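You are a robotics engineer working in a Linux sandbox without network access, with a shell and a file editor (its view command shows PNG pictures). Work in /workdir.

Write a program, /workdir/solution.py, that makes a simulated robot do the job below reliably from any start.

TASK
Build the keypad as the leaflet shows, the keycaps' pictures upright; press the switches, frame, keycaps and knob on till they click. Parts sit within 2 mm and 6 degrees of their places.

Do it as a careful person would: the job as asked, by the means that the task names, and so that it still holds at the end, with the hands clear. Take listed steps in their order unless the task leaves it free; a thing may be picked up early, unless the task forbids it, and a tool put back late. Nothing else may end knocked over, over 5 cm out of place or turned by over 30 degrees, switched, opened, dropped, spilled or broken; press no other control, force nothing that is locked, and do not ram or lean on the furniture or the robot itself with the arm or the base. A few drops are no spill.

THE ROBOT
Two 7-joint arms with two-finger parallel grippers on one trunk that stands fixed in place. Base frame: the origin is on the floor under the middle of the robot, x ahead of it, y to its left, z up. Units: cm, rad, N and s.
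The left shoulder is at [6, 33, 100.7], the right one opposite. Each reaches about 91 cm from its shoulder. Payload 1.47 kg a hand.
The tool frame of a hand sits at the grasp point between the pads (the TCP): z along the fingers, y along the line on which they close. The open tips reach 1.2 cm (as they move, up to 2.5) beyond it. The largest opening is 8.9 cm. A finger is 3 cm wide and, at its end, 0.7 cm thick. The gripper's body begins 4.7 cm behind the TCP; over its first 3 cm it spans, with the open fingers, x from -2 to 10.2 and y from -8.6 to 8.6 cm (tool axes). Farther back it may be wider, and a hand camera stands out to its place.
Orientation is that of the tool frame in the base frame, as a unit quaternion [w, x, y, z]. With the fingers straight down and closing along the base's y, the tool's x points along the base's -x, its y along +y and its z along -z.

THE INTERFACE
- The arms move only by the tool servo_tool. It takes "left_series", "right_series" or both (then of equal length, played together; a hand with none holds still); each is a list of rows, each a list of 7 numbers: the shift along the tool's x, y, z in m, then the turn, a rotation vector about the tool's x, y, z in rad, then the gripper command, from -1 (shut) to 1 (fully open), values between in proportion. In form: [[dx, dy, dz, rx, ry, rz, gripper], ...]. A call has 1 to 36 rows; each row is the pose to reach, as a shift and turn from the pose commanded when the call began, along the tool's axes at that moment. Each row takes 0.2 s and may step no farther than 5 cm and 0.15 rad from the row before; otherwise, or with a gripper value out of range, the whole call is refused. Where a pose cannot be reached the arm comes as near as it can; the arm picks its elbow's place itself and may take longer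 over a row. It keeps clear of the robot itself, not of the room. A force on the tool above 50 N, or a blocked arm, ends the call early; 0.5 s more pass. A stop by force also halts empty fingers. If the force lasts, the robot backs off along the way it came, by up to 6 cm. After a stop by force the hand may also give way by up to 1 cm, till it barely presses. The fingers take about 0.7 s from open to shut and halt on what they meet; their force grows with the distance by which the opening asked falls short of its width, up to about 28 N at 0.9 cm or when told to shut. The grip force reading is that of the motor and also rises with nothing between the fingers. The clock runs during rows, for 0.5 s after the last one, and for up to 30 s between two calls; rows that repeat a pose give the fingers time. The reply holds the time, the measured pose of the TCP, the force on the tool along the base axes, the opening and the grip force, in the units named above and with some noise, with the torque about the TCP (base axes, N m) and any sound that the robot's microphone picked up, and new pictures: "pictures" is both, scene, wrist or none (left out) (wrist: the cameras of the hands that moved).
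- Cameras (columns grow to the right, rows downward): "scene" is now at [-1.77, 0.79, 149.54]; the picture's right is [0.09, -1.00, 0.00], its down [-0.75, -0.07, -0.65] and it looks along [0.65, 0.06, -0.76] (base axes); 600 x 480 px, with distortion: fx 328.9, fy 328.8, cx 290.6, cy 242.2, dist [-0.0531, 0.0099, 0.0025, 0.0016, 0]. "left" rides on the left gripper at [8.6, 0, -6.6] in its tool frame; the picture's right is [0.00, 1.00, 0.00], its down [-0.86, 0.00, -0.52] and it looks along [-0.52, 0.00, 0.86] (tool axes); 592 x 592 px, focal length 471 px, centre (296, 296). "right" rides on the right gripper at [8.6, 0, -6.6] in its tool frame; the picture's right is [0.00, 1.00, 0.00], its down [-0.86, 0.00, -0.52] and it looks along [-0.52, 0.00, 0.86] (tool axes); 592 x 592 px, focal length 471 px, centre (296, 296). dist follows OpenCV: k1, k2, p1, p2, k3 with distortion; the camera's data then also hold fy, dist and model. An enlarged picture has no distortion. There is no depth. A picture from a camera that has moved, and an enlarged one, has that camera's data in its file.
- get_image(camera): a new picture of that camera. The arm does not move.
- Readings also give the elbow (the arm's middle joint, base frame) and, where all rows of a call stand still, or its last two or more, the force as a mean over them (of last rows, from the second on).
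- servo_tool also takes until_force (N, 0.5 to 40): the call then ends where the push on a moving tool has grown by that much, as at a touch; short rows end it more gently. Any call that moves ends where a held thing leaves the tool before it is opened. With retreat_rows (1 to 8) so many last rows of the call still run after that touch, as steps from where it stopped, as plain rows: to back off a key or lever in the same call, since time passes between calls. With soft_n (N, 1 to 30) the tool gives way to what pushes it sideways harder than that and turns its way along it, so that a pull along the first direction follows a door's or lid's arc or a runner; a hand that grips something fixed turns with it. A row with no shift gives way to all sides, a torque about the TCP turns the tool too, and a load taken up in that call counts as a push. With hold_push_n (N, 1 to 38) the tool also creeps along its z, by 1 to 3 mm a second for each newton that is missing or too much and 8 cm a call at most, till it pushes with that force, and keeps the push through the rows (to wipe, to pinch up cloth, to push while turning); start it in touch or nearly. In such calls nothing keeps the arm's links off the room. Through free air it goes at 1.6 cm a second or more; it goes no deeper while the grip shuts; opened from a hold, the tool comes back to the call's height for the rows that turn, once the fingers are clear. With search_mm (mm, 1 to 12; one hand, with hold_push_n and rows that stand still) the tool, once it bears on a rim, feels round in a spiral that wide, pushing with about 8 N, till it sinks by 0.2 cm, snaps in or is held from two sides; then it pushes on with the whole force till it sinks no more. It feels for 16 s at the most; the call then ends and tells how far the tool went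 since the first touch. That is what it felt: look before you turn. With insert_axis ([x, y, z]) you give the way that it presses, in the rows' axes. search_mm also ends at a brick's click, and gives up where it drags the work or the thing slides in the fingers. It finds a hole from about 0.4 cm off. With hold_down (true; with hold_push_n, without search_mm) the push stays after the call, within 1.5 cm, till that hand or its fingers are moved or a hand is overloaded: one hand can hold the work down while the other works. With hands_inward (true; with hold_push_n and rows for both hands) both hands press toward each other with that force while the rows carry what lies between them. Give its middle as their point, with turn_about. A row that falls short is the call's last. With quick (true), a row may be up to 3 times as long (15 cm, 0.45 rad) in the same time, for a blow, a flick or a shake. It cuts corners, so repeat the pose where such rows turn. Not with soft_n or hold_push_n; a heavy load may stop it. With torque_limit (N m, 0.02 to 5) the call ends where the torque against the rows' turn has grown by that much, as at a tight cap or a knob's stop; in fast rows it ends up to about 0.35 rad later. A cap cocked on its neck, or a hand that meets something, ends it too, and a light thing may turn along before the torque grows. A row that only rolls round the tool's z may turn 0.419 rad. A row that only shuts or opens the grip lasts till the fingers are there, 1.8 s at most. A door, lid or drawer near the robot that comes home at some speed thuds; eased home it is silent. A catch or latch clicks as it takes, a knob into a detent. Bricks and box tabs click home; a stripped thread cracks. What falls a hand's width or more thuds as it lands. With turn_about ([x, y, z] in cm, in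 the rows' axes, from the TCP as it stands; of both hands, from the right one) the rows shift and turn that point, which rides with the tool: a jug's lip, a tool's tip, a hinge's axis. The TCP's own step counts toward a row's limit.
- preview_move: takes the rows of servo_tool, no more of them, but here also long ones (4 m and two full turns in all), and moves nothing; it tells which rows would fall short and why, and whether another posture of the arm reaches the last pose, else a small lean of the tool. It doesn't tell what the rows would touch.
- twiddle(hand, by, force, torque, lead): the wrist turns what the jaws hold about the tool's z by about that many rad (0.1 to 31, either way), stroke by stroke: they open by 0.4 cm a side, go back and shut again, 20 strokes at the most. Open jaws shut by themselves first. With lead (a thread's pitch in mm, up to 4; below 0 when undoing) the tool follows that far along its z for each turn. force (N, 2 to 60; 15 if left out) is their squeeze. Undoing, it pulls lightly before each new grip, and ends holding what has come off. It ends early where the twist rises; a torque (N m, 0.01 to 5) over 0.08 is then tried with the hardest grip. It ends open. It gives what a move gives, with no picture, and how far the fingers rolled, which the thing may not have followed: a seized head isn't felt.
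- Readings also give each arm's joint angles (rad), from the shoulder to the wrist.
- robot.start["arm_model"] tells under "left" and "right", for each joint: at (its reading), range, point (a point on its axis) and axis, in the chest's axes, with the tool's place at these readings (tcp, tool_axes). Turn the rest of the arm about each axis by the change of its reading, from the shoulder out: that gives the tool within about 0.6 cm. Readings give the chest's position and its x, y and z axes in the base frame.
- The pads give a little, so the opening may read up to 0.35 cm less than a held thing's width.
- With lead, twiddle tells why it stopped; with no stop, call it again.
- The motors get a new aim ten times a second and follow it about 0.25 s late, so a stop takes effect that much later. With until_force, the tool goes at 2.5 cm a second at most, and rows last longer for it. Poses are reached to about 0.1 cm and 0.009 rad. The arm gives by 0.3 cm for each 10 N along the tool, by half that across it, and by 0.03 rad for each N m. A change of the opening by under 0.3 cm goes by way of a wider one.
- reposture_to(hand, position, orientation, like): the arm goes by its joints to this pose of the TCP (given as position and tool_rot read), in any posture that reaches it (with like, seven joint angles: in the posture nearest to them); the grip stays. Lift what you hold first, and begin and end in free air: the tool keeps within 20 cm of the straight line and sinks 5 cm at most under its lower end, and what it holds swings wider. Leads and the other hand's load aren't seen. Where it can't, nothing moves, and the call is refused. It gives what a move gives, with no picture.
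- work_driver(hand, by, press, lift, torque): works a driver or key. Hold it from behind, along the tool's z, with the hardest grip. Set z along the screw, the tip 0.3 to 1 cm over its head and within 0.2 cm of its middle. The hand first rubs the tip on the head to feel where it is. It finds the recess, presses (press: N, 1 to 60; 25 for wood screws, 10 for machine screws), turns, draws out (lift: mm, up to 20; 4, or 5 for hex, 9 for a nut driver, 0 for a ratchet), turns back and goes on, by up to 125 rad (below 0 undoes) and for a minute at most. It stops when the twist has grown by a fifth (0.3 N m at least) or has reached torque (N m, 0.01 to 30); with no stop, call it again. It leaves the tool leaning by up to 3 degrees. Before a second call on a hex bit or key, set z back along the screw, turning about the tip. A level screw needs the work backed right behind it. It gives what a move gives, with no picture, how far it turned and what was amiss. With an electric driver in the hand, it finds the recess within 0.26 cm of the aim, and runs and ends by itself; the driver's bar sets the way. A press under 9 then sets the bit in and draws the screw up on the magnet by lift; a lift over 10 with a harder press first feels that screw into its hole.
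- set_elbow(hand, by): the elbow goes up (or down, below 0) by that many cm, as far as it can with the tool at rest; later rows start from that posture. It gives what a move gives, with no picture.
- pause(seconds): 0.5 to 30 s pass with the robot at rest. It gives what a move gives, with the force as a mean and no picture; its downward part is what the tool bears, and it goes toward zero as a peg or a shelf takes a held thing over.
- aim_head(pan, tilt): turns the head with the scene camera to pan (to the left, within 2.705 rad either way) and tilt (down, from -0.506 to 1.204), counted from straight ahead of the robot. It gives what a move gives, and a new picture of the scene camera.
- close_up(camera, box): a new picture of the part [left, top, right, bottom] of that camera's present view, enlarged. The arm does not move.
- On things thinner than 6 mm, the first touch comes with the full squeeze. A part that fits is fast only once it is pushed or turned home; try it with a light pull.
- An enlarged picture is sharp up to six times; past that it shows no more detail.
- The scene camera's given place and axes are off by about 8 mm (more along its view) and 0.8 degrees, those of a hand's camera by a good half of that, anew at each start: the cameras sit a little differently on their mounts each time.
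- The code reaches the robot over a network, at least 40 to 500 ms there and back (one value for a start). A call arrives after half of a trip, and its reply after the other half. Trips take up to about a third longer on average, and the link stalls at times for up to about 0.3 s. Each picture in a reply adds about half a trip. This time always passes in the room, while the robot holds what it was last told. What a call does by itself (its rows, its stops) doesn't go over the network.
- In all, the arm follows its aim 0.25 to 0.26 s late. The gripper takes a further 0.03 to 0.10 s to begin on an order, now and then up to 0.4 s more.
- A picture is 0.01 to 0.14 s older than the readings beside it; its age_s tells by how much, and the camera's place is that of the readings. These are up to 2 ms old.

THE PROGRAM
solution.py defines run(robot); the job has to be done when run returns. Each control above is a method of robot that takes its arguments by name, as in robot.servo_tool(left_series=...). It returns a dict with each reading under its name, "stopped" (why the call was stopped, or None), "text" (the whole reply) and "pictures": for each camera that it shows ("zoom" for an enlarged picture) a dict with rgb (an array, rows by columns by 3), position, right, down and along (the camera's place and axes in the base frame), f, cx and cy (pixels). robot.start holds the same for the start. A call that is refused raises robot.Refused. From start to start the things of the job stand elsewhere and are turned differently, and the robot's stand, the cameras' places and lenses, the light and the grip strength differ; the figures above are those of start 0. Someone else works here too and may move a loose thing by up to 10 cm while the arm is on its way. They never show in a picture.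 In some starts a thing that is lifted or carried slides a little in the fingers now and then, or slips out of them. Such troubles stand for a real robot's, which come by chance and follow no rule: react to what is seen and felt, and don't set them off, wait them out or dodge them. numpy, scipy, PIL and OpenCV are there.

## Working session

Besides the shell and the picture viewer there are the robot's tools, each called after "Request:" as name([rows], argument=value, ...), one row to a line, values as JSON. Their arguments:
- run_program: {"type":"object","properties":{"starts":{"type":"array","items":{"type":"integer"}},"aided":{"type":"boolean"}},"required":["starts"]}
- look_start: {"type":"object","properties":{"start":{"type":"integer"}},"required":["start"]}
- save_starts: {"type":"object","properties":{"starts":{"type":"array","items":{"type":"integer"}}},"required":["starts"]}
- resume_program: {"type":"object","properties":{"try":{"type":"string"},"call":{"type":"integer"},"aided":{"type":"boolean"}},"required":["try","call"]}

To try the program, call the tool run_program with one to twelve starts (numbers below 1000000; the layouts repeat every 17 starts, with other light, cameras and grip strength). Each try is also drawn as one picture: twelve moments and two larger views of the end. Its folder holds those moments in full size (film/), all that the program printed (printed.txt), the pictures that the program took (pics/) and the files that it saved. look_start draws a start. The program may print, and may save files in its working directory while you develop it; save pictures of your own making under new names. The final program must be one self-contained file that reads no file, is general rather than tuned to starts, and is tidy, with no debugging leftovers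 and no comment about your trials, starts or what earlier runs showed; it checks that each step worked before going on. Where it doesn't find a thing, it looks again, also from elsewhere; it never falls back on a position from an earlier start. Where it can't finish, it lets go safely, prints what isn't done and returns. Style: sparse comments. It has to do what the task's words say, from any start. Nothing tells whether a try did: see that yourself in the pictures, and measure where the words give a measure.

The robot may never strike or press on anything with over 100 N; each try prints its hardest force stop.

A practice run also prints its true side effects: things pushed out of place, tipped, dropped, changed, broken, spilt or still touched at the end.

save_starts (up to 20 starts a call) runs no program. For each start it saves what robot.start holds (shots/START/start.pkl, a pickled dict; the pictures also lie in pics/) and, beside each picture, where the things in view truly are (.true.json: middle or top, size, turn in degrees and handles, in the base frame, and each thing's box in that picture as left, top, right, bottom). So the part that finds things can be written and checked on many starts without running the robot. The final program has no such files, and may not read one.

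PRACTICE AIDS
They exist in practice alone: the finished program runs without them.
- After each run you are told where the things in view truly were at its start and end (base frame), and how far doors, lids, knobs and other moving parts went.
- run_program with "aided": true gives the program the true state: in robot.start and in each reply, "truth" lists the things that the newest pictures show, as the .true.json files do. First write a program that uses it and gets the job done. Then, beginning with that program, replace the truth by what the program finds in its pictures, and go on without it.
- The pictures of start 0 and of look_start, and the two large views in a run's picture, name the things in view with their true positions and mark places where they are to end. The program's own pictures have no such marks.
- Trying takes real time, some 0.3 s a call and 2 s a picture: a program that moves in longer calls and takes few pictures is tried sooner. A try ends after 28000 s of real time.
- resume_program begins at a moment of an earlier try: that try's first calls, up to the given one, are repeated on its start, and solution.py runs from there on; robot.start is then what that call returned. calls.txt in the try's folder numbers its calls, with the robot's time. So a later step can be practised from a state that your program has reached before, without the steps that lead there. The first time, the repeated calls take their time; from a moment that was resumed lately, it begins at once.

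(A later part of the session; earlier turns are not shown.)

```bash
cd /workdir; sed -n 288,480p src/f_job.py
```

```text
                raise Trouble("the keypad is not where it was")
        case.at = T

    def keypad_view(self, side):
        place = apply(self.case.at, (0, 0, 11))
        return self.look_from(self.hand.within_reach(tool_pose(place, yaw_of(self.case.at) + side * np.pi / 2), 1))

    # ------------------------------------------------------------ taking and putting down

    def workers(self):
        return [h for h in self.hands if h.calibrated]

    def room_round(self, part):
        """A function that tells how far points are from all other things."""
        things = [(inv(p.at), p.form.shape) for p in self.known(part)] + [(inv(self.rack), rack_shape())]
        fence = self.bench.room()
        return lambda P: np.min([shape.distance(apply(T, P)) for T, shape in things]
                                + [np.maximum(fence(P), P[:, 2] - TABLE - 1)], 0)

    def cost(self, hand, T, grasp, room):
        """How awkward it is to have the tool at T for this grasp."""
        slack = min(hand.slack(T), hand.slack(raised(T, 3)))
        if slack < 0.6:
            return 9 * POSSIBLE
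        clear, beyond = room(apply(T, grasp.fingers)).min(), -self.inside(apply(T, grasp.body)).min()
        bumps = room(apply(T, grasp.back)).min() < 0.4 or apply(T, grasp.corners)[:, 2].min() < TABLE + 0.33
        return (SAFE * ((clear < 0.3) + 0.5 * (clear < 0.1) + 2 * bumps + 2 * (beyond > 7.5))
                + 0.5 * max(0, 5 - slack) + 4 * max(0, 1.2 - clear) + 0.5 * max(0, beyond - 4)
                + 2 * hand.wound_up(T) + 0.4 * (hand is not self.hand) + 2 * sum(apart(T, P) < 1 for P in self.tried))

    def plan_fitting(self, part):
        """The least cost, and with it the hand, the pose of the part (of those that look alike) and the grasp."""
        room, plans = self.room_round(part), []
        turns = [0] if part.long else np.arange(0, 2 * np.pi - 0.01, part.period or np.pi / 6)
        for hand, turn, grasp in itertools.product(self.workers(), turns, fitting_grasps(part)):
            at = part.at @ flat(0, 0, 0, turn)
            take, give = at @ grasp.tool, self.case.at @ shift(*part.seat) @ grasp.tool
            cost = self.cost(hand, take, grasp, room) + 0.2 * abs(hand.roll(take) - hand.roll(give))
            plans.append((cost + 2 * hand.wound_up(give) + POSSIBLE * (hand.slack(give) < 1), hand, at, grasp))
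        return min(plans, key=lambda p: p[0])

    def plan_moving(self, part, grasps):
        room = self.room_round(part)
        return min(((self.cost(hand, part.at @ grasp.tool, grasp, room) + 2 * grasp.risk + 0.3 * part.long * abs(grasp.tool[0, 3])
                     + (0 if grasp.square or part.long else 2 + 6 * abs(grasp.width - part.grip[2])), hand, part.at, grasp)
                    for hand, grasp in itertools.product(self.workers(), grasps)), key=lambda p: p[0])

    def confirm(self, part, at):
        """Makes sure from close by that the part lies as expected, and finds its exact pose."""
        form, view = part.form, self.hand.look(part.corners(at, 1.2))
        T, score = (None, 0.0) if part.name in ICONS and part.upright else form.refit(at, [view])
        if score < 0.85 and part.level:
            T, score = max((T, score + 0.05), find(form, view, at[:3, 3], 1.5), key=lambda f: f[1])
        if score < (0.4 if part.long else 0.5):
            part.lose()
            raise Trouble(f"the {part.name} is not where it was")
        part.at = form.nearest(T, yaw_of(at))
        if norm((part.at - at)[:2, 3]) > 1 or abs(wrap(yaw_of(part.at) - yaw_of(at))) > 0.3:
            raise Trouble(f"the {part.name} has moved")

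    def take(self, part, cost, hand, at, grasp):
        if cost >= POSSIBLE:
            part.lose()
            raise Trouble(f"the {part.name} is out of reach")
        self.tried.append(at @ grasp.tool)
        self.use(hand)
        hand.opening = grasp.width + GAP
        self.fly(hand.within_reach(raised(at @ grasp.tool, 6 if part.long else 4), 0.6))
        self.confirm(part, at)
        G = part.at @ grasp.tool
        hand.go(raised(G, 1.8), step=2)
        squeeze, rise = 0.7 if part.release else 0.9, 0
        if part.size[2] > 0.3 or part.racked:
            if hand.move(G, step=0.3, until_force=4):
                hand.settle(G, [(0, 0, 2.5)], 0.1, 0.06, 6)
        elif hand.move(raised(G, 0.4), step=0.3, until_force=4) and not hand.move(raised(G, -0.35), step=0.15, until_force=2):
            # A sheet is pinched lightly, with the fingertips on what it lies on; they lift the hand as they shut.
            hand.move(raised(hand.aim, -0.1 if grasp.square else 0.1))
            squeeze, rise = 0.3, 0.12
        if hand.tool[2, 3] > G[2, 3] + (0.2 if grasp.square else 0.35):
            part.lose()
            raise Trouble(f"the fingers met something beside the {part.name}")
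        self.load, self.held = part, inv(raised(hand.tool, rise)) @ part.at
        hand.grip(max(0, grasp.width - squeeze) if grasp.square else 0)
        least = max(hand.opening + 0.12, grasp.width - 0.4) if grasp.square else -1 if part.long else max(0.4, grasp.width - 1.2)
        if not least < hand.width < grasp.width + 0.3:
            self.release(grasp.width + GAP)
            part.lose()
            raise Trouble(f"the {part.name} is not gripped as it should be")
        # The fingers centre and square what they shut on.
        centred = inv(grasp.tool)
        self.held[:3, :3], self.held[1, 3] = centred[:3, :3], centred[1, 3]

    def release(self, width):
        hand, self.load = self.hand, None
        hand.open_to(width, 4)
        hand.move(raised(hand.aim, 0.6), step=0.3)
        hand.move(hand.within_reach(raised(hand.aim, 4), 0.5), step=1.5)

    def lower(self, G):
        """Brings the load over the tool's pose G and down till it touches; tells how far above G that is."""
        hand = self.hand
        self.carry(raised(G, max(0.8, -self.headroom(G))))
        hand.move(raised(G, 0.7), step=0.5, until_force=4)
        if not hand.stopped:
            hand.move(raised(G, -0.5), step=0.15, until_force=2.5)
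        return hand.tool[2, 3] - G[2, 3]

    def put(self, G, play=0.65):
        part = self.load
        if self.lower(G) > (1.0 + 2 * (not part.level) if part.long else play):
            for other in self.known(part):
                if not other.long:
                    other.lose()
            raise Trouble(f"the {part.name} cannot be set down there")
        part.at = G @ self.held
        self.release(self.hand.width + GAP)

    def free_place(self, grasp, turns):
        """The tool's pose that sets the load on bare table within easy reach, at one of these turns from the arm's line."""
        hand, part, grid, places = self.hand, self.load, self.grid(36), []
        room = self.bench.room(self.outlines(part) + [self.case.corners(self.site), self.rack_outline()])
        dx, dy, _ = (grid - hand.shoulder).T
        far, spans = np.hypot(dx, dy), np.arange(20, 100.0)
        axis = np.linspace(-0.5, 0.5, 9)[:, None] * (part.size[0] - part.size[1])
        for turn in turns:
            yaws, ahead = np.arctan2(dy, dx) + turn, flat(*hand.shoulder[:2], TABLE, turn) @ grasp.rest
            P = grid[:, None] + axis * np.c_[np.cos(yaws), np.sin(yaws), 0 * yaws][:, None]
            slack, outward = np.interp(far, spans, [hand.slack(shift(d) @ ahead) for d in spans]), max(0, ahead[0, 2])
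            clear = room(P).min(1) - part.size[1] / 2
            cost = (0.04 * norm(grid - part.at[:3, 3], 1) + 2 * np.maximum(0, 3.3 - clear) + 8 * np.maximum(0, 2.1 - clear)
                    + 2 * np.maximum(0, 1 - self.on_table(P).min(1)) + 3 * np.maximum(0, 3 - slack) + 0.3 * abs(turn - turns[0])
                    + np.maximum(0, far - 63 - 5 * outward) + np.maximum(0, 46 + 19 * outward - far))
            places += [(cost[k], flat(*grid[k], yaws[k]) @ grasp.rest) for k in cost.argsort()[:80]]
        room = self.room_round(part)
        G = min(sorted(places, key=lambda p: p[0])[:120], key=lambda p: p[0] + self.cost(hand, p[1], grasp, room))[1]
        self.tried.append(G)
        lowest = min(apply(G @ self.held, part.form.shape.points)[:, 2].min(), apply(G, grasp.corners)[:, 2].min() - 0.4)
        return raised(G, TABLE - lowest)

    def grid(self, span):
        steps = np.arange(-span, span, 1.0)
        return np.array([(x, y, 0) for x in steps for y in steps]) + (*self.hub[:2], TABLE)

    def draw_away(self, part):
        """Draws the keypad away from a part that lies against it, if that can help."""
        case, (x, y, _) = self.case, apply(inv(self.case.at), part.at[:3, 3])
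        way = np.array([np.clip(x, -6, 6) - x if abs(y) < 2.4 else 0, -y * (abs(y) >= 2.4), 0])
        goal = case.at @ shift(*way * (4 if part.long else 2.5) / max(norm(way), 1e-6))
        if (not norm(way) or self.aside(apply(part.at, part.form.shape.points)).min() > 1.6
                or apart(goal, self.site) > STRAY - 0.3 or self.on_table(goal[:3, 3]) < -3):
            return False
        self.take(case, *self.plan_moving(case, moving_grasps(case)))
        self.hand.move(shift(*(goal - case.at)[:3, 3]) @ self.hand.aim, step=0.5, until_force=12)
        case.at = flat(*(self.hand.tool @ self.held)[:2, 3], TABLE, yaw_of(case.at))
        self.release(self.hand.width + GAP)
        part.lose()
        return True

    def relocate(self, part):
        """Puts the part where it is easy to take, or else a small one that is in the way."""
        plan = self.plan_moving(part, moving_grasps(part))
        if (plan[0] >= SAFE or part.tries > 5) and self.draw_away(part):
            return
        if plan[0] >= SAFE:
            fingers = apply(part.at @ plan[3].tool, plan[3].fingers)
            near = [p for p in self.known(part) if not p.long and norm((fingers - p.at[:3, 3])[:, :2], 1).min() < 1.8]
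            options = [(p, self.plan_moving(p, moving_grasps(p))) for p in near]
            part, plan = next((option for option in options if option[1][0] < SAFE), (part, plan))
        self.take(part, *plan)
        slot = part.nearest(self.rack @ shift(0, -2, RACK - TABLE), yaw_of(part.at)) @ inv(self.held)
        if part.name == "frame" and part.racked and self.hand.slack(slot) > 3:
            self.put(slot)
        else:
            turns = np.array([0, 0.4, -0.4, 0.8, -0.8, 1.2, -1.2, 1.6, -1.6] if part.long else [0])
            self.put(self.free_place(plan[3], turns + yaw_of(part.at) - self.hand.bearing(part.at[:3, 3])))
            part.at[2, 3] = TABLE
        part.placed = True
        if not part.level:
            part.lose()

    def set_aside(self, grasp):
        """Puts the load down as this grasp would, and looks how it has come to rest."""
        part = self.load
        self.put(self.free_place(grasp, [0]), 1.4)
        part.lose()
        self.examine(part.last[:3, 3])

    def stand_up(self, part):
        """Tips a fallen part by nearly a quarter turn."""
        plan = self.plan_moving(part, righting_grasps(part))
        if plan[0] >= (POSSIBLE if part.placed else SAFE):
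            return self.relocate(part)
```

```bash
cd /workdir; cat src/a_geom.py src/b_shapes0.py src/b_shapes1.py
```

```text
"""Builds the keypad of the leaflet. Units: cm, rad, N. Poses are 4x4 matrices in the base frame."""
import copy
import functools
import itertools

import cv2
import numpy as np
from scipy.ndimage import gaussian_filter1d
from scipy.optimize import least_squares
from scipy.spatial.transform import Rotation

UP = np.array([0.0, 0.0, 1.0])


class Trouble(Exception):
    """A step did not work, and may be tried again."""


class Stuck(Exception):
    """The job cannot be finished."""


# ---------------------------------------------------------------- geometry

def pose(p=(0, 0, 0), rv=(0, 0, 0)):
    T = np.eye(4)
    T[:3, :3] = Rotation.from_rotvec(rv).as_matrix()
    T[:3, 3] = p
    return T


def flat(x, y, z, yaw=0.0):
    return pose((x, y, z), (0, 0, yaw))


def shift(x=0.0, y=0.0, z=0.0):
    return pose((x, y, z))


def inv(T):
    return np.linalg.inv(T)


def apply(T, P):
    return np.asarray(P, float) @ T[:3, :3].T + T[:3, 3]


def rotvec(T):
    return Rotation.from_matrix(T[:3, :3]).as_rotvec()


def yaw_of(T):
    return float(np.arctan2(T[1, 0], T[0, 0]))


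def wrap(a, period=2 * np.pi):
    return (a + period / 2) % period - period / 2


def heading(a):
    return np.array([np.cos(a), np.sin(a), 0.0])


def norm(v, axis=None):
    return np.linalg.norm(v, axis=axis)


# ---------------------------------------------------------------- shapes

def block(length, width, z0, z1, x=0.0, y=0.0, taper=0.0):
    """A box as planes (normal, offset); its sides lean in by taper over its height."""
    k = taper / (z1 - z0)
    return np.array([[1, 0, k, x + length / 2 + k * z0], [-1, 0, k, length / 2 - x + k * z0],
                     [0, 1, k, y + width / 2 + k * z0], [0, -1, k, width / 2 - y + k * z0],
                     [0, 0, 1, z1], [0, 0, -1, -z0]], float)


def walls(outer, inner, z0, z1):
    (L, W), (l, w) = outer, inner
    return ([block(L, (W - w) / 2, z0, z1, y=s * (W + w) / 4) for s in (-1, 1)]
            + [block((L - l) / 2, W, z0, z1, x=s * (L + l) / 4) for s in (-1, 1)])


def post(radius, z0, z1, x=0.0):
    sides = [[np.cos(a), np.sin(a), 0, radius + x * np.cos(a)] for a in np.arange(24) * np.pi / 12]
    return np.array(sides + [[0, 0, 1, z1], [0, 0, -1, -z0]])


def outline(corners, z, weight=1.0, trim=0.0):
    P = np.c_[np.array(corners, float), np.full(len(corners), z)]
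    lines = []
    for a, b in zip(P, np.roll(P, -1, 0)):
        cut = (b - a) / norm(b - a) * trim
        lines.append((a + cut, b - cut, weight))
    return lines


def rectangle(length, width, z, x=0.0, weight=1.0, trim=0.06):
    corners = [(x + a * length / 2, b * width / 2) for a, b in ((1, 1), (-1, 1), (-1, -1), (1, -1))]
    lines = outline(corners, z, weight, trim)
    # The few points on the ends of a long part must fix its place lengthwise.
    return [(a, b, w * (2.5 if k % 2 and length > 2.5 * width else 1)) for k, (a, b, w) in enumerate(lines)]


def circle(radius, z, x=0.0, weight=1.0, sides=16):
    r = radius / np.cos(np.pi / sides)
    return outline([(x + r * np.cos(a), r * np.sin(a)) for a in np.arange(sides) * 2 * np.pi / sides], z, weight)


def ribs(*profile):
    """Lines up the four corners of a square body, through (half width, height) points."""
    return [(np.array([x * a, y * a, z0]), np.array([x * b, y * b, z1]), 0.6)
            for x, y in itertools.product((-1, 1), repeat=2) for (a, z0), (b, z1) in zip(profile, profile[1:])]


class Shape:
    """Edges to look for and solids that hide them. The origin is under the middle, x along the keypad."""

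    def __init__(self, lines, solids, spacing):
        points, tangents, weights = [], [], []
        for a, b, weight in lines:
            n = max(1, round(norm(b - a) / spacing))
            for k in range(n):
                points.append(a + (b - a) * (k + 0.5) / n)
                tangents.append((b - a) / norm(b - a))
                weights.append(weight)
        self.points, self.tangents, self.weights = np.array(points), np.array(tangents), np.array(weights, float)
        self.solids, self.spacing = solids, spacing
        self.radius = float(np.abs(self.points[:, :2]).max())

    def moved(self, T):
        shape = copy.copy(self)
        shape.points, shape.tangents = apply(T, self.points), self.tangents @ T[:3, :3].T
        shape.solids = [planes * (1, 1, 1, -1) @ inv(T) * (1, 1, 1, -1) for planes in self.solids]
        return shape

    def plus(self, other):
        both = copy.copy(self)
        both.points, both.tangents = np.vstack([self.points, other.points]), np.vstack([self.tangents, other.tangents])
        both.weights = np.r_[self.weights, other.weights * np.sqrt(other.spacing / self.spacing)]
        both.solids = self.solids + other.solids
        return both

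    def distance(self, P):
        return np.min([(P @ planes[:, :3].T - planes[:, 3]).max(-1) for planes in self.solids], axis=0)


KEYS = [-5.10 + 1.905 * k for k in range(5)]
SHAFT = 5.04
FLOOR, LEDGE, RIM = 0.51, 1.45, 1.72

# Outlines of the keycaps' pictures in tenths of a mm, upright, in the leaflet's order from left to right.
ICONS = {
    "microphone": [[(0, -10), (-10, -6), (-15, 3), (-15, 40), (-10, 49), (0, 52), (10, 49), (15, 40), (15, 3), (10, -6)],
                   [(-23, -53), (-23, -45), (-4, -45), (-4, -29), (-28, -17), (-35, 9), (-27, 11), (-21, -12), (0, -21),
                    (21, -12), (27, 11), (35, 9), (28, -17), (4, -29), (4, -45), (23, -45), (23, -53)]],
    "camera": [[(-52, -21), (-52, 21), (-46, 27), (14, 27), (20, 21), (20, -21), (14, -27), (-46, -27)],
               [(20, 0), (53, 26), (53, -26)]],
    "screen": [[(-53, -32), (-53, 47), (53, 47), (53, -32)], [(-45, -24), (-45, 39), (45, 39), (45, -24)],
               [(-7, -18), (-7, 4), (-24, 4), (0, 33), (24, 4), (7, 4), (7, -18)],
               [(-26, -52), (-26, -43), (26, -43), (26, -52)]],
    "chat": [[(-34, -49), (-31, -20), (-44, -16), (-50, -5), (-50, 31), (-45, 42), (-34, 46), (34, 46), (45, 42),
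              (50, 31), (50, -5), (45, -16), (34, -20), (-1, -20)]],
    "exit": [[(19, -29), (19, -6), (-18, -6), (-18, 6), (19, 6), (19, 29), (55, 0)],
             [(-48, -52), (-48, 52), (1, 52), (1, 42), (-38, 42), (-38, -42), (1, -42), (1, -52)]],
}
CAP_TINTS = {"microphone": (0, 0.32, -0.04), "camera": (0.05, -0.23, 0.25), "screen": (-0.05, -0.26, -0.27),
             "chat": (0.2, 0.15, 0.65), "exit": (-0.65, -0.02, -0.04)}
CAP_TOP = 1.14


def case_shape():
    lines = (rectangle(15.11, 5.2, 1.44, trim=0.4, weight=0.6) + rectangle(15.05, 5.1, 0, trim=0.4, weight=0.4)
             + rectangle(14.5, 4.6, RIM, trim=0.2) + rectangle(13.81, 3.72, RIM)
             + rectangle(12.99, 2.7, LEDGE) + rectangle(12.99, 2.7, FLOOR, weight=0.3))
    solids = (walls((15.11, 5.2), (13.81, 3.72), 0.1, 1.44) + walls((14.5, 4.6), (13.81, 3.72), 0, RIM)
              + walls((13.9, 3.8), (12.99, 2.7), 0, LEDGE) + [block(15.0, 5.05, 0, FLOOR)])
    return Shape(lines, solids, 0.3)


def slab(length, width, height, lines=(), solids=()):
    return Shape(rectangle(length, width, height) + rectangle(length, width, 0) + list(lines),
                 [block(length, width, 0, height), *solids], 0.3)


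def board_shape():
    dots = sum((circle(0.205, 0.14, x, sides=8) for x in KEYS), [])
    encoder = rectangle(1.21, 1.22, 0.63, SHAFT) + circle(0.26, 2.2, SHAFT, sides=8)
    return slab(12.87, 2.6, 0.14, dots + encoder, [block(1.21, 1.22, 0, 0.63, SHAFT), post(0.3, 0, 2.15, SHAFT)])


def plate_shape():
    holes = sum((rectangle(1.41, 1.41, 0.26, x) for x in KEYS), []) + circle(0.43, 0.26, SHAFT, sides=12)
    return slab(13.67, 3.61, 0.26, holes)


def frame_shape():
    lines = (rectangle(15.26, 5.39, 0.9, trim=0.4) + rectangle(15.26, 5.39, 0, trim=0.4)
             + rectangle(12.77, 2.49, 0.9) + rectangle(12.77, 2.49, 0.37))
    return Shape(lines, walls((15.26, 5.39), (12.77, 2.49), 0.37, 0.9) + walls((15.26, 5.39), (14.7, 4.8), 0, 0.9), 0.3)


def rack_shape():
    return slab(11, 31, 0.6, solids=[block(1.0, 30, 0, 1.8, x) for x in (-4.5, 4.5)])


def switch_shape():
    a, b = 0.2, 0.06
    stem = [(np.array([x, y, 1.15]), np.array([x, y, 1.6]), 0.6) for x, y in ((a, 0), (0, a), (-a, 0), (0, -a))]
    cross = [(a, b), (b, b), (b, a), (-b, a), (-b, b), (-a, b), (-a, -b), (-b, -b), (-b, -a), (b, -a), (b, -b), (a, -b)]
    lines = (rectangle(1.565, 1.565, 1.03, trim=0.12) + rectangle(1.565, 1.565, 0.5, trim=0.12, weight=0.6)
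             + rectangle(1.35, 1.35, 0, trim=0.12, weight=0.6) + rectangle(0.647, 0.647, 1.13, weight=1.5) + stem
             + outline(cross, 1.61, 0.6) + ribs((0.665, 0.05), (0.665, 0.45)) + ribs((0.77, 0.55), (0.77, 0.98)))
    solids = [block(1.565, 1.565, 0.5, 1.03), block(1.35, 1.35, 0, 0.5), block(0.647, 0.647, 1, 1.13),
              block(2 * a, 2 * b, 1, 1.61), block(2 * b, 2 * a, 1, 1.61)]
    return Shape(lines, solids, 0.1)


def cap_shape(icon=None):
    lines = (rectangle(1.85, 1.85, 0, trim=0.15) + rectangle(1.42, 1.42, CAP_TOP, trim=0.12, weight=0.6)
             + rectangle(0.46, 0.46, 0, weight=1.5) + ribs((0.9, 0.03), (0.9, 0.45), (0.71, CAP_TOP)))
    for corners in ICONS.get(icon, ()):
        lines += outline(np.array(corners) / 100, CAP_TOP, 1.5)
    return Shape(lines, [block(1.8, 1.8, 0.45, CAP_TOP, taper=0.2), block(1.8, 1.8, 0, 0.45)], 0.1)


def knob_shape():
    rings = ((0.95, 1.75), (1.05, 1.64), (1.05, 0.08), (0.96, 0))
    lines = sum((circle(r, z, sides=32) for r, z in rings), []) + circle(0.32, 0, weight=2.5)
    return Shape(lines, [post(1.03, 0.08, 1.64), post(0.93, 0, 1.75)], 0.1)
```

```bash
cd /workdir; cat src/c_vision.py src/e_parts.py
```

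```text
# ---------------------------------------------------------------- pictures

MOUNT = np.array([[0, -0.8565, -0.5161, 8.6], [1, 0, 0, 0], [0, -0.5161, 0.8565, -6.6], [0, 0, 0, 1]])
TX, TY, TZ, RX, RY, RZ = range(6)
PLANAR = (TX, TY, RZ)


def tip_length(width):
    return float(np.interp(width, [0, 1.8, 2.7, 3.6, 5.3, 7.1, 8.9], [2.46, 2.53, 2.5, 2.44, 2.24, 1.85, 1.24]))


def finger_solids(width):
    tip, w = tip_length(width), width / 2
    parts = []
    for s in (-1, 1):
        parts.append(block(3.2, 0.9, tip - 1.7, tip + 0.08, y=s * (w + 0.37)))
        parts.append(block(3.2, 1.9, tip - 4.2, tip - 1.2, y=s * (w + 0.87)))
        parts.append(block(4.0, 5.0, -6.0, tip - 3.4, y=s * (w + 2.4)))
    return parts


class View:
    """A picture of a hand's camera, with the pose of that hand."""

    def __init__(self, picture, tool, width, eye):
        self.rgb = np.ascontiguousarray(picture["rgb"])
        self.log = np.log(self.rgb.astype(np.float32) + 20)
        self.f = float(picture["f"])
        self.centre = np.array([picture["cx"], picture["cy"]], float) - 0.5
        self.tool, self.width, self.eye = tool, width, eye
        pixels = self.log[::4, ::4].reshape(-1, 3)
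        plain = pixels[(np.ptp(pixels, axis=1) < 0.25) & (pixels[:, 1] > 4.1)]
        self.grey = np.median(plain if len(plain) > 50 else pixels, axis=0)

    @property
    def cam(self):
        return self.tool @ self.eye.mount

    def project(self, P, cam=None):
        q = apply(inv(self.cam if cam is None else cam), P)
        depth = np.maximum(q[..., 2], 0.1)
        return self.centre + self.f * q[..., :2] / depth[..., None], depth

    def onto(self, P, z):
        """Where the points seem to lie on the level plane at z."""
        eye = self.cam[:3, 3]
        return eye + (P - eye) * (z - eye[2]) / (P[..., 2:] - eye[2])

    def sees(self, P, margin=3):
        uv, depth = self.project(P)
        h, w = self.rgb.shape[:2]
        ok = (uv > margin).all(1) & (uv[:, 0] < w - margin) & (uv[:, 1] < h - margin) & (depth > 2)
        ok[ok] = ~hidden(apply(inv(self.tool), P[ok]), self.eye.mount[:3, 3], finger_solids(self.width))
        return ok

    def sample(self, uv, image=None):
        image = self.rgb if image is None else image
        uv = np.asarray(uv, np.float32)
        grid = uv.reshape(uv.shape[0], -1, 2)
        out = cv2.remap(image, grid[..., 0], grid[..., 1], cv2.INTER_LINEAR, borderMode=cv2.BORDER_REPLICATE)
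        return out.reshape(uv.shape[:-1] + image.shape[2:]).astype(np.float32)

    def tint(self, P):
        """Lightness, redness and yellowness at the points, against the table's grey; None if few are in view."""
        seen = self.sees(P)
        if seen.mean() < 0.3:
            return None
        return tints(np.median(self.sample(self.project(P[seen])[0], self.log), axis=0) - self.grey)

    def rectify(self, T, xs, ys):
        """The picture on the xy plane of T (rows along y), and where it is valid."""
        X, Y = np.meshgrid(xs, ys)
        P = apply(T, np.dstack([X, Y, np.zeros_like(X)]))
        uv, depth = self.project(P)
        valid = self.sees(P.reshape(-1, 3), 1).reshape(X.shape)
        shrink = self.f / np.median(depth[valid]) * (xs[1] - xs[0]) if valid.any() else 0
        image = cv2.GaussianBlur(self.log, (0, 0), 0.4 * shrink) if shrink > 1.3 else self.log
        return self.sample(uv, image), valid


def tints(log):
    return np.stack([log[..., 1], log[..., 0] - log[..., 1], log[..., 1] - log[..., 2]], -1)


def hidden(P, eye, solids):
    """Which of the points lie behind one of the convex solids."""
    out, P = np.zeros(len(P), bool), np.ascontiguousarray(P.T, np.float32)
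    for planes in solids:
        normals, offsets = np.float32(planes[:, :3]), np.float32(planes[:, 3:] - 0.012)
        outside = normals @ P - offsets
        rate = normals @ np.float32(eye)[:, None] - offsets - outside
        t = -outside / np.copysign(np.maximum(np.abs(rate), 1e-6), rate)
        out |= np.where(rate < 0, t, 0).max(0, initial=0) < np.where(rate < 0, 1, t).min(0, initial=1)
    return out


class Edges:
    """The visible edge points of a shape in a view, and the contrast found across each of them."""

    def __init__(self, shape, T, view, reach, others=(), smooth=0.0):
        cam = view.cam[:3, 3]
        P, along = shape.points, shape.tangents
        keep = view.sees(apply(T, P)) & ~hidden(P, apply(inv(T), cam), shape.solids)
        for other, To in others:
            keep &= ~hidden(apply(inv(To) @ T, P), apply(inv(To), cam), other.solids)
        uv, depth = view.project(apply(T, P))
        tangent = view.project(apply(T, P + 0.01 * along))[0] - uv
        keep &= norm(tangent, 1) * depth / view.f > 0.003
        self.view, self.P, self.uv, self.weight = view, P[keep], uv[keep], shape.weights[keep]
        self.count = len(self.P)
        if not self.count:
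            return
        tangent = tangent[keep] / norm(tangent[keep], 1)[:, None]
        self.normal = tangent[:, ::-1] * [-1, 1]
        self.scale = view.f / depth[keep]
        pixel = 1 / np.median(self.scale)
        blur = max(0.9 * pixel, 0.008, smooth)
        self.step = blur / 1.8
        half = int((reach + 2 * blur) / self.step) + 1
        self.d = np.arange(-half, half + 1) * self.step
        offsets = (self.d[None, :, None, None] * self.normal[:, None, None]
                   + np.linspace(-1, 1, 5)[None, None, :, None] * shape.spacing / 2.5 * tangent[:, None, None])
        profile = view.sample(self.uv[:, None, None] + offsets * self.scale[:, None, None, None], view.log).mean(2)
        self.contrast = norm(gaussian_filter1d(profile, 1.8, axis=1, order=1, mode="nearest"), 2) * 2.6
        self.pixel = pixel

    def offsets(self, T, cam=None):
        """How far, in cm across the edges, the points move in the picture if the shape is at T."""
        return ((self.view.project(apply(T, self.P), cam)[0] - self.uv) * self.normal).sum(1) / self.scale

    def match(self, near, spread):
        """The best edge near the given offsets: its offset and its weight."""
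        c = self.contrast
        peak = (c[:, 1:-1] >= c[:, :-2]) & (c[:, 1:-1] > c[:, 2:])
        merit = peak * np.sqrt(c[:, 1:-1]) * np.exp(-0.5 * ((self.d[1:-1] - near[:, None]) / spread) ** 2)
        k, i = merit.argmax(1) + 1, np.arange(self.count)
        a, b, e = c[i, k - 1], c[i, k], c[i, k + 1]
        found = self.d[k] + self.step * np.clip(0.5 * (a - e) / np.minimum(a - 2 * b + e, -1e-9), -0.5, 0.5)
        return found, np.clip((b - 0.02) / 0.12, 0, 1) * (merit.max(1) > 0)


def nudge(values, freedoms):
    twist = np.zeros(6)
    twist[list(freedoms)] = values
    return pose(twist[:3], twist[3:])


def fit(shape, T, views, freedoms=PLANAR, reach=0.3, others=(), pivot=None):
    """Moves the shape from T onto the pictures' edges; gives the pose and the share of edges that agree.

    The freedoms are those of the pivot's frame. The first three are searched, all are refined."""
    pivot = inv(T) @ pivot if pivot is not None else np.eye(4)

    def moved(T, values):
        return T @ pivot @ nudge(values, freedoms) @ inv(pivot)

    def linearise(span, smooth=0.0):
        sets = [e for e in (Edges(shape, T, v, span, others, smooth) for v in views) if e.count]
        steps = np.eye(len(freedoms)) * 1e-3
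        return sets, [np.array([e.offsets(moved(T, s)) for s in steps]).T / 1e-3 for e in sets]

    lever = np.array([1, 1, 1, np.abs(shape.points[:, 1]).max(), shape.radius, shape.radius])[list(freedoms)]
    while reach > 0.06:
        cell = reach / 6
        sets, slopes = linearise(2.2 * reach, 0.5 * cell)
        if not sets:
            return T, 0.0
        n = min(3, len(freedoms))
        grid = np.array(list(itertools.product(np.linspace(-reach, reach, 13), repeat=n))) / lever[:n]
        total = -0.015 * sum(e.weight.sum() for e in sets) * ((grid * lever[:n] / reach) ** 2).sum(1)
        for e, J in zip(sets, slopes):
            merit = e.contrast / (0.05 + e.contrast.max(1, keepdims=True)) * np.minimum(1, 0.3 + e.contrast / 0.2)
            k = np.clip(np.rint((grid @ J[:, :n].T - e.d[0]) / e.step).astype(int), 0, len(e.d) - 1)
            total += merit[np.arange(e.count), k] @ e.weight
        T = moved(T, np.r_[grid[total.argmax()], np.zeros(len(freedoms) - n)])
        reach = reach / 3 if reach > 0.3 else 0
    agree = 0.0
    for spread in (0.06, 0.04, 0.03):
        sets, slopes = linearise(0.2)
        if sum(e.count for e in sets) < 12:
            return T, 0.0
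        J, x = np.vstack(slopes), np.zeros(len(freedoms))
        worth = np.concatenate([e.weight for e in sets])
        pixel = np.concatenate([np.full(e.count, e.pixel) for e in sets])
        for _ in range(4):
            found, sure = np.hstack([e.match(j @ x, max(spread, 1.2 * e.pixel)) for e, j in zip(sets, slopes)])
            w = worth * sure / (1 + ((found - J @ x) / np.maximum(spread / 2, 0.6 * pixel)) ** 2)
            x = np.linalg.solve(J.T @ (J * w[:, None]) + 0.02 * np.diag(lever ** 2), J.T @ (w * found))
        T = moved(T, x)
        agree = np.average((np.abs(found - J @ x) < np.maximum(0.03, pixel)) * np.minimum(1, 2 * sure), weights=worth)
    J = (J / lever)[:, :3]
    weakest = np.linalg.eigvalsh(J.T @ (J * w[:, None]))[0]
    return T, float(agree * min(1, weakest / 2))


def fit_widely(shape, T, view, freedoms=PLANAR, others=()):
    """Like fit, for a rough T: it also tries the parallel edges next to those that it meets first."""
    best = max((fit(shape, T, [view], freedoms, reach, others) for reach in (0.2, 0.6)), key=lambda f: f[1])
    for axis in (TY, TZ, TX):
        if best[1] < 0.8 and axis in freedoms:
            starts = [best[0] @ nudge([d], [axis]) for d in (-0.8, -0.4, 0.4, 0.8)]
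            best = max([best] + [fit(shape, S, [view], freedoms, 0.3, others) for S in starts], key=lambda f: f[1])
    return best


def calibrate(eye, shape, T, views):
    """Corrects the camera's mount so that all views agree on one level pose of the shape, and gives that pose."""
    for _ in range(8):
        matches = []
        for view in views:
            seen, agree = fit_widely(shape, T, view, (TX, TY, TZ, RZ))
            if agree > 0.5:
                edges = Edges(shape, seen, view, 0.2)
                found, sure = edges.match(np.zeros(edges.count), 0.04)
                matches.append((edges, found, np.sqrt(sure / (1 + (found / 0.03) ** 2))))
        if len(matches) < 4:
            break

        def misfit(x):
            at, change = T @ nudge(x[:3], PLANAR), nudge(x[3:], range(6))
            return np.concatenate([(e.offsets(at, e.view.cam @ change) - found) * w for e, found, w in matches])

        x = least_squares(misfit, np.zeros(9), loss="soft_l1", f_scale=0.03).x
        T, eye.mount = T @ nudge(x[:3], PLANAR), eye.mount @ nudge(x[3:], range(6))
        if norm(x[:2]) + norm(x[3:6]) < 0.3 and np.sqrt(np.mean(misfit(x) ** 2)) < 0.025:
            return T
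    raise Trouble("the case is not seen well enough to set the camera by it")


# ---------------------------------------------------------------- parts

TABLE, RACK = 72.0, 73.8


class Part:
    """A part of the keypad; at is its pose as last seen, and it looks the same after a turn by period.

    face holds points of its top that have its tint. grip is where the fingertips take it (x, z) and its width there.
    If it misses its seat, it rests higher by lip. It is pressed home, or let go with the fingertips at the height release."""

    def __init__(self, name, shape, size, period, face, tint, grip=None, seat=None, lip=None, release=None, force=8):
        self.name, self.shape, self.size, self.period = name, shape, size, period
        self.long, self.tint = size[0] > 5, np.array(tint)
        xs = np.linspace(-5.5, 4, 9) if self.long else np.array([-1, 0, 1]) * face[0]
        self.face = np.array([(x, s * face[0], face[1]) for x in xs for s in (-1, 1)])
        self.grip, self.seat, self.lip, self.release, self.force = grip, seat, lip, release, force
        self.freedoms = PLANAR if period else (TX, TY)
        self.at, self.last, self.placed, self.tries = None, None, False, 0
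        self.tilt, self.form, self.forms, self.floor = 0, self, [self], FLOOR

    @property
    def level(self):
        """Whether it lies flat on the table or on the rack."""
        return self.at[2, 2] > 0.9975 and min(abs(self.at[2, 3] - z) for z in (TABLE, RACK)) < 0.1

    @property
    def racked(self):
        return self.level and self.at[2, 3] > TABLE + 1

    @property
    def upright(self):
        return self.level and not self.form.tilt

    def tipping(self, shape, waist, *tilts):
        """Adds the forms in which it can lie, with its top tipped toward +x and its widest part over the origin."""
        for tilt in tilts:
            form, T = copy.copy(self), pose(rv=(0, np.radians(tilt), 0)) @ shift(z=-waist)
            T = shift(z=-apply(T, shape.points)[:, 2].min()) @ T
            form.tilt, form.shape = tilt, shape.moved(T)
            form.face = apply(T, [(x, y, self.size[2] * 0.45) for x in (-0.4, 0, 0.4) for y in (-0.4, 0.4)])
            if tilt < 180 or self.period:
                form.period, form.freedoms = 2 * np.pi if tilt < 180 else np.pi / 2, PLANAR
            self.forms.append(form)
        return self

    def lose(self):
        self.at, self.last, self.placed = None, self.at, False

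    def take_on(self, part):
        """Makes the fitted part a piece of this one."""
        self.shape = self.shape.plus(part.shape.moved(shift(*part.seat)))
        self.size = tuple(np.maximum(self.size, part.size + part.seat[2] * UP))
        self.grip, self.floor = (0, 0.4, self.size[1]), part.seat[2] + part.face[0, 2]
        if part.long:
            self.period = max(self.period, part.period)
        if part.name == "frame":
            self.face, self.tint = part.face + part.seat, part.tint

    def gap(self, P):
        """How far points of the part's frame are from its outline."""
        return norm(np.maximum(0, np.abs(P[..., :2]) - np.divide(self.size[:2], 2)), -1)

    def corners(self, T, margin=0.0):
        length, width, height = self.size
        return apply(T, list(itertools.product((-length / 2 - margin, length / 2 + margin),
                                               (-width / 2 - margin, width / 2 + margin), (0, height))))

    def likeness(self, tint):
        # Brass is light or dark with the angle of the light.
        slack = (0.2, 0.04, 0.04) + np.abs(self.tint[[2, 1, 2]]) * (0.7, 0.3, 0.3)
        return np.exp(-0.5 * ((np.maximum(0, np.abs(tint - self.tint) - slack) / (0.3, 0.1, 0.12)) ** 2).sum(-1))

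    def refit(self, T, views, reach=0.3):
        """The pose fitted to the views, and how well edges and colour agree."""
        T, agree = fit(self.shape, T, views, self.freedoms, reach)
        return T, agree * self.credit(T, views)

    def credit(self, T, views):
        """How much of the part the best of the views shows at T, and in how right a colour."""
        shown = [(view.sees(apply(T, self.shape.points)).mean(), view.tint(apply(T, self.face))) for view in views]
        glare = self.tint[0] + 0.3 if self.long and self.period > 4 else np.inf
        return max([min(1, share + 0.25) * max(self.likeness(tint), 0.8 * (tint[0] > glare))
                    for share, tint in shown if tint is not None] + [0.0])

    def nearest(self, T, yaw):
        """Of the poses that look like T, the one that is turned most nearly to yaw."""
        turn = wrap(yaw - yaw_of(T))
        return T @ flat(0, 0, 0, round(turn / self.period) * self.period if self.period else turn)

    def facing(self, T):
        """The pose that looks like T and faces as the part did before."""
        return T if self.last is None else self.nearest(T, yaw_of(self.last))


def make_parts():
    """The parts in the leaflet's order."""
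    half, whole, switch, knob = np.pi, 2 * np.pi, switch_shape(), knob_shape()
    parts = [
        Part("case", case_shape(), (15.11, 5.2, RIM), half, (2.08, RIM), (0.37, 0, 0)),
        Part("pad", slab(12.76, 2.54, 0.2), (12.76, 2.54, 0.2), half, (0.5, 0.2), (-0.56, -0.02, -0.05),
             (0, -0.12, 2.54), (0, 0, FLOOR), 1.8, RIM + 0.1),
        Part("board", board_shape(), (12.87, 2.6, 2.2), whole, (0.9, 0.14), (-0.1, -0.42, 0.2),
             (SHAFT - 0.6, 0.22, 1.21), (0, 0, 0.71), 1.0, 1.57),
        Part("plate", plate_shape(), (13.67, 3.61, 0.26), whole, (1.25, 0.26), (0.2, 0.17, 0.52),
             (0, -0.12, 3.61), (0, 0, 1.45), 1.45, RIM + 0.1)]
    parts += [Part("switch", switch, (1.565, 1.565, 1.61), half / 2, (0.58, 1.03), (-0.68, 0, -0.03),
                   (0.7, 0.6, 1.565), (x, 0, 1.2), 0.51, force=18).tipping(switch, 0.77, 78, 90, 135) for x in KEYS]
    parts.append(Part("frame", frame_shape(), (15.26, 5.39, 0.9), half, (2.0, 0.9), (0.15, 0.11, 0.18),
                      (0, 0.25, 5.39), (0, 0, 1.44), 0.28))
    parts += [Part(icon, cap_shape(icon), (1.85, 1.85, CAP_TOP), whole, (0.63, CAP_TOP), CAP_TINTS[icon],
                   (0.7, 0.15, 1.85), (x, 0, 2.38), 0.43).tipping(cap_shape(), 0.3, 105, 180) for icon, x in zip(ICONS, KEYS)]
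    return parts + [Part("knob", knob, (2.1, 2.1, 1.75), 0, (0.55, 1.75), (-0.05, 0.22, 0.6),
                         (0.3, 0.9, 2.1), (SHAFT, 0, 1.9), 1.0).tipping(knob, 0.87, 90, 180)]
```

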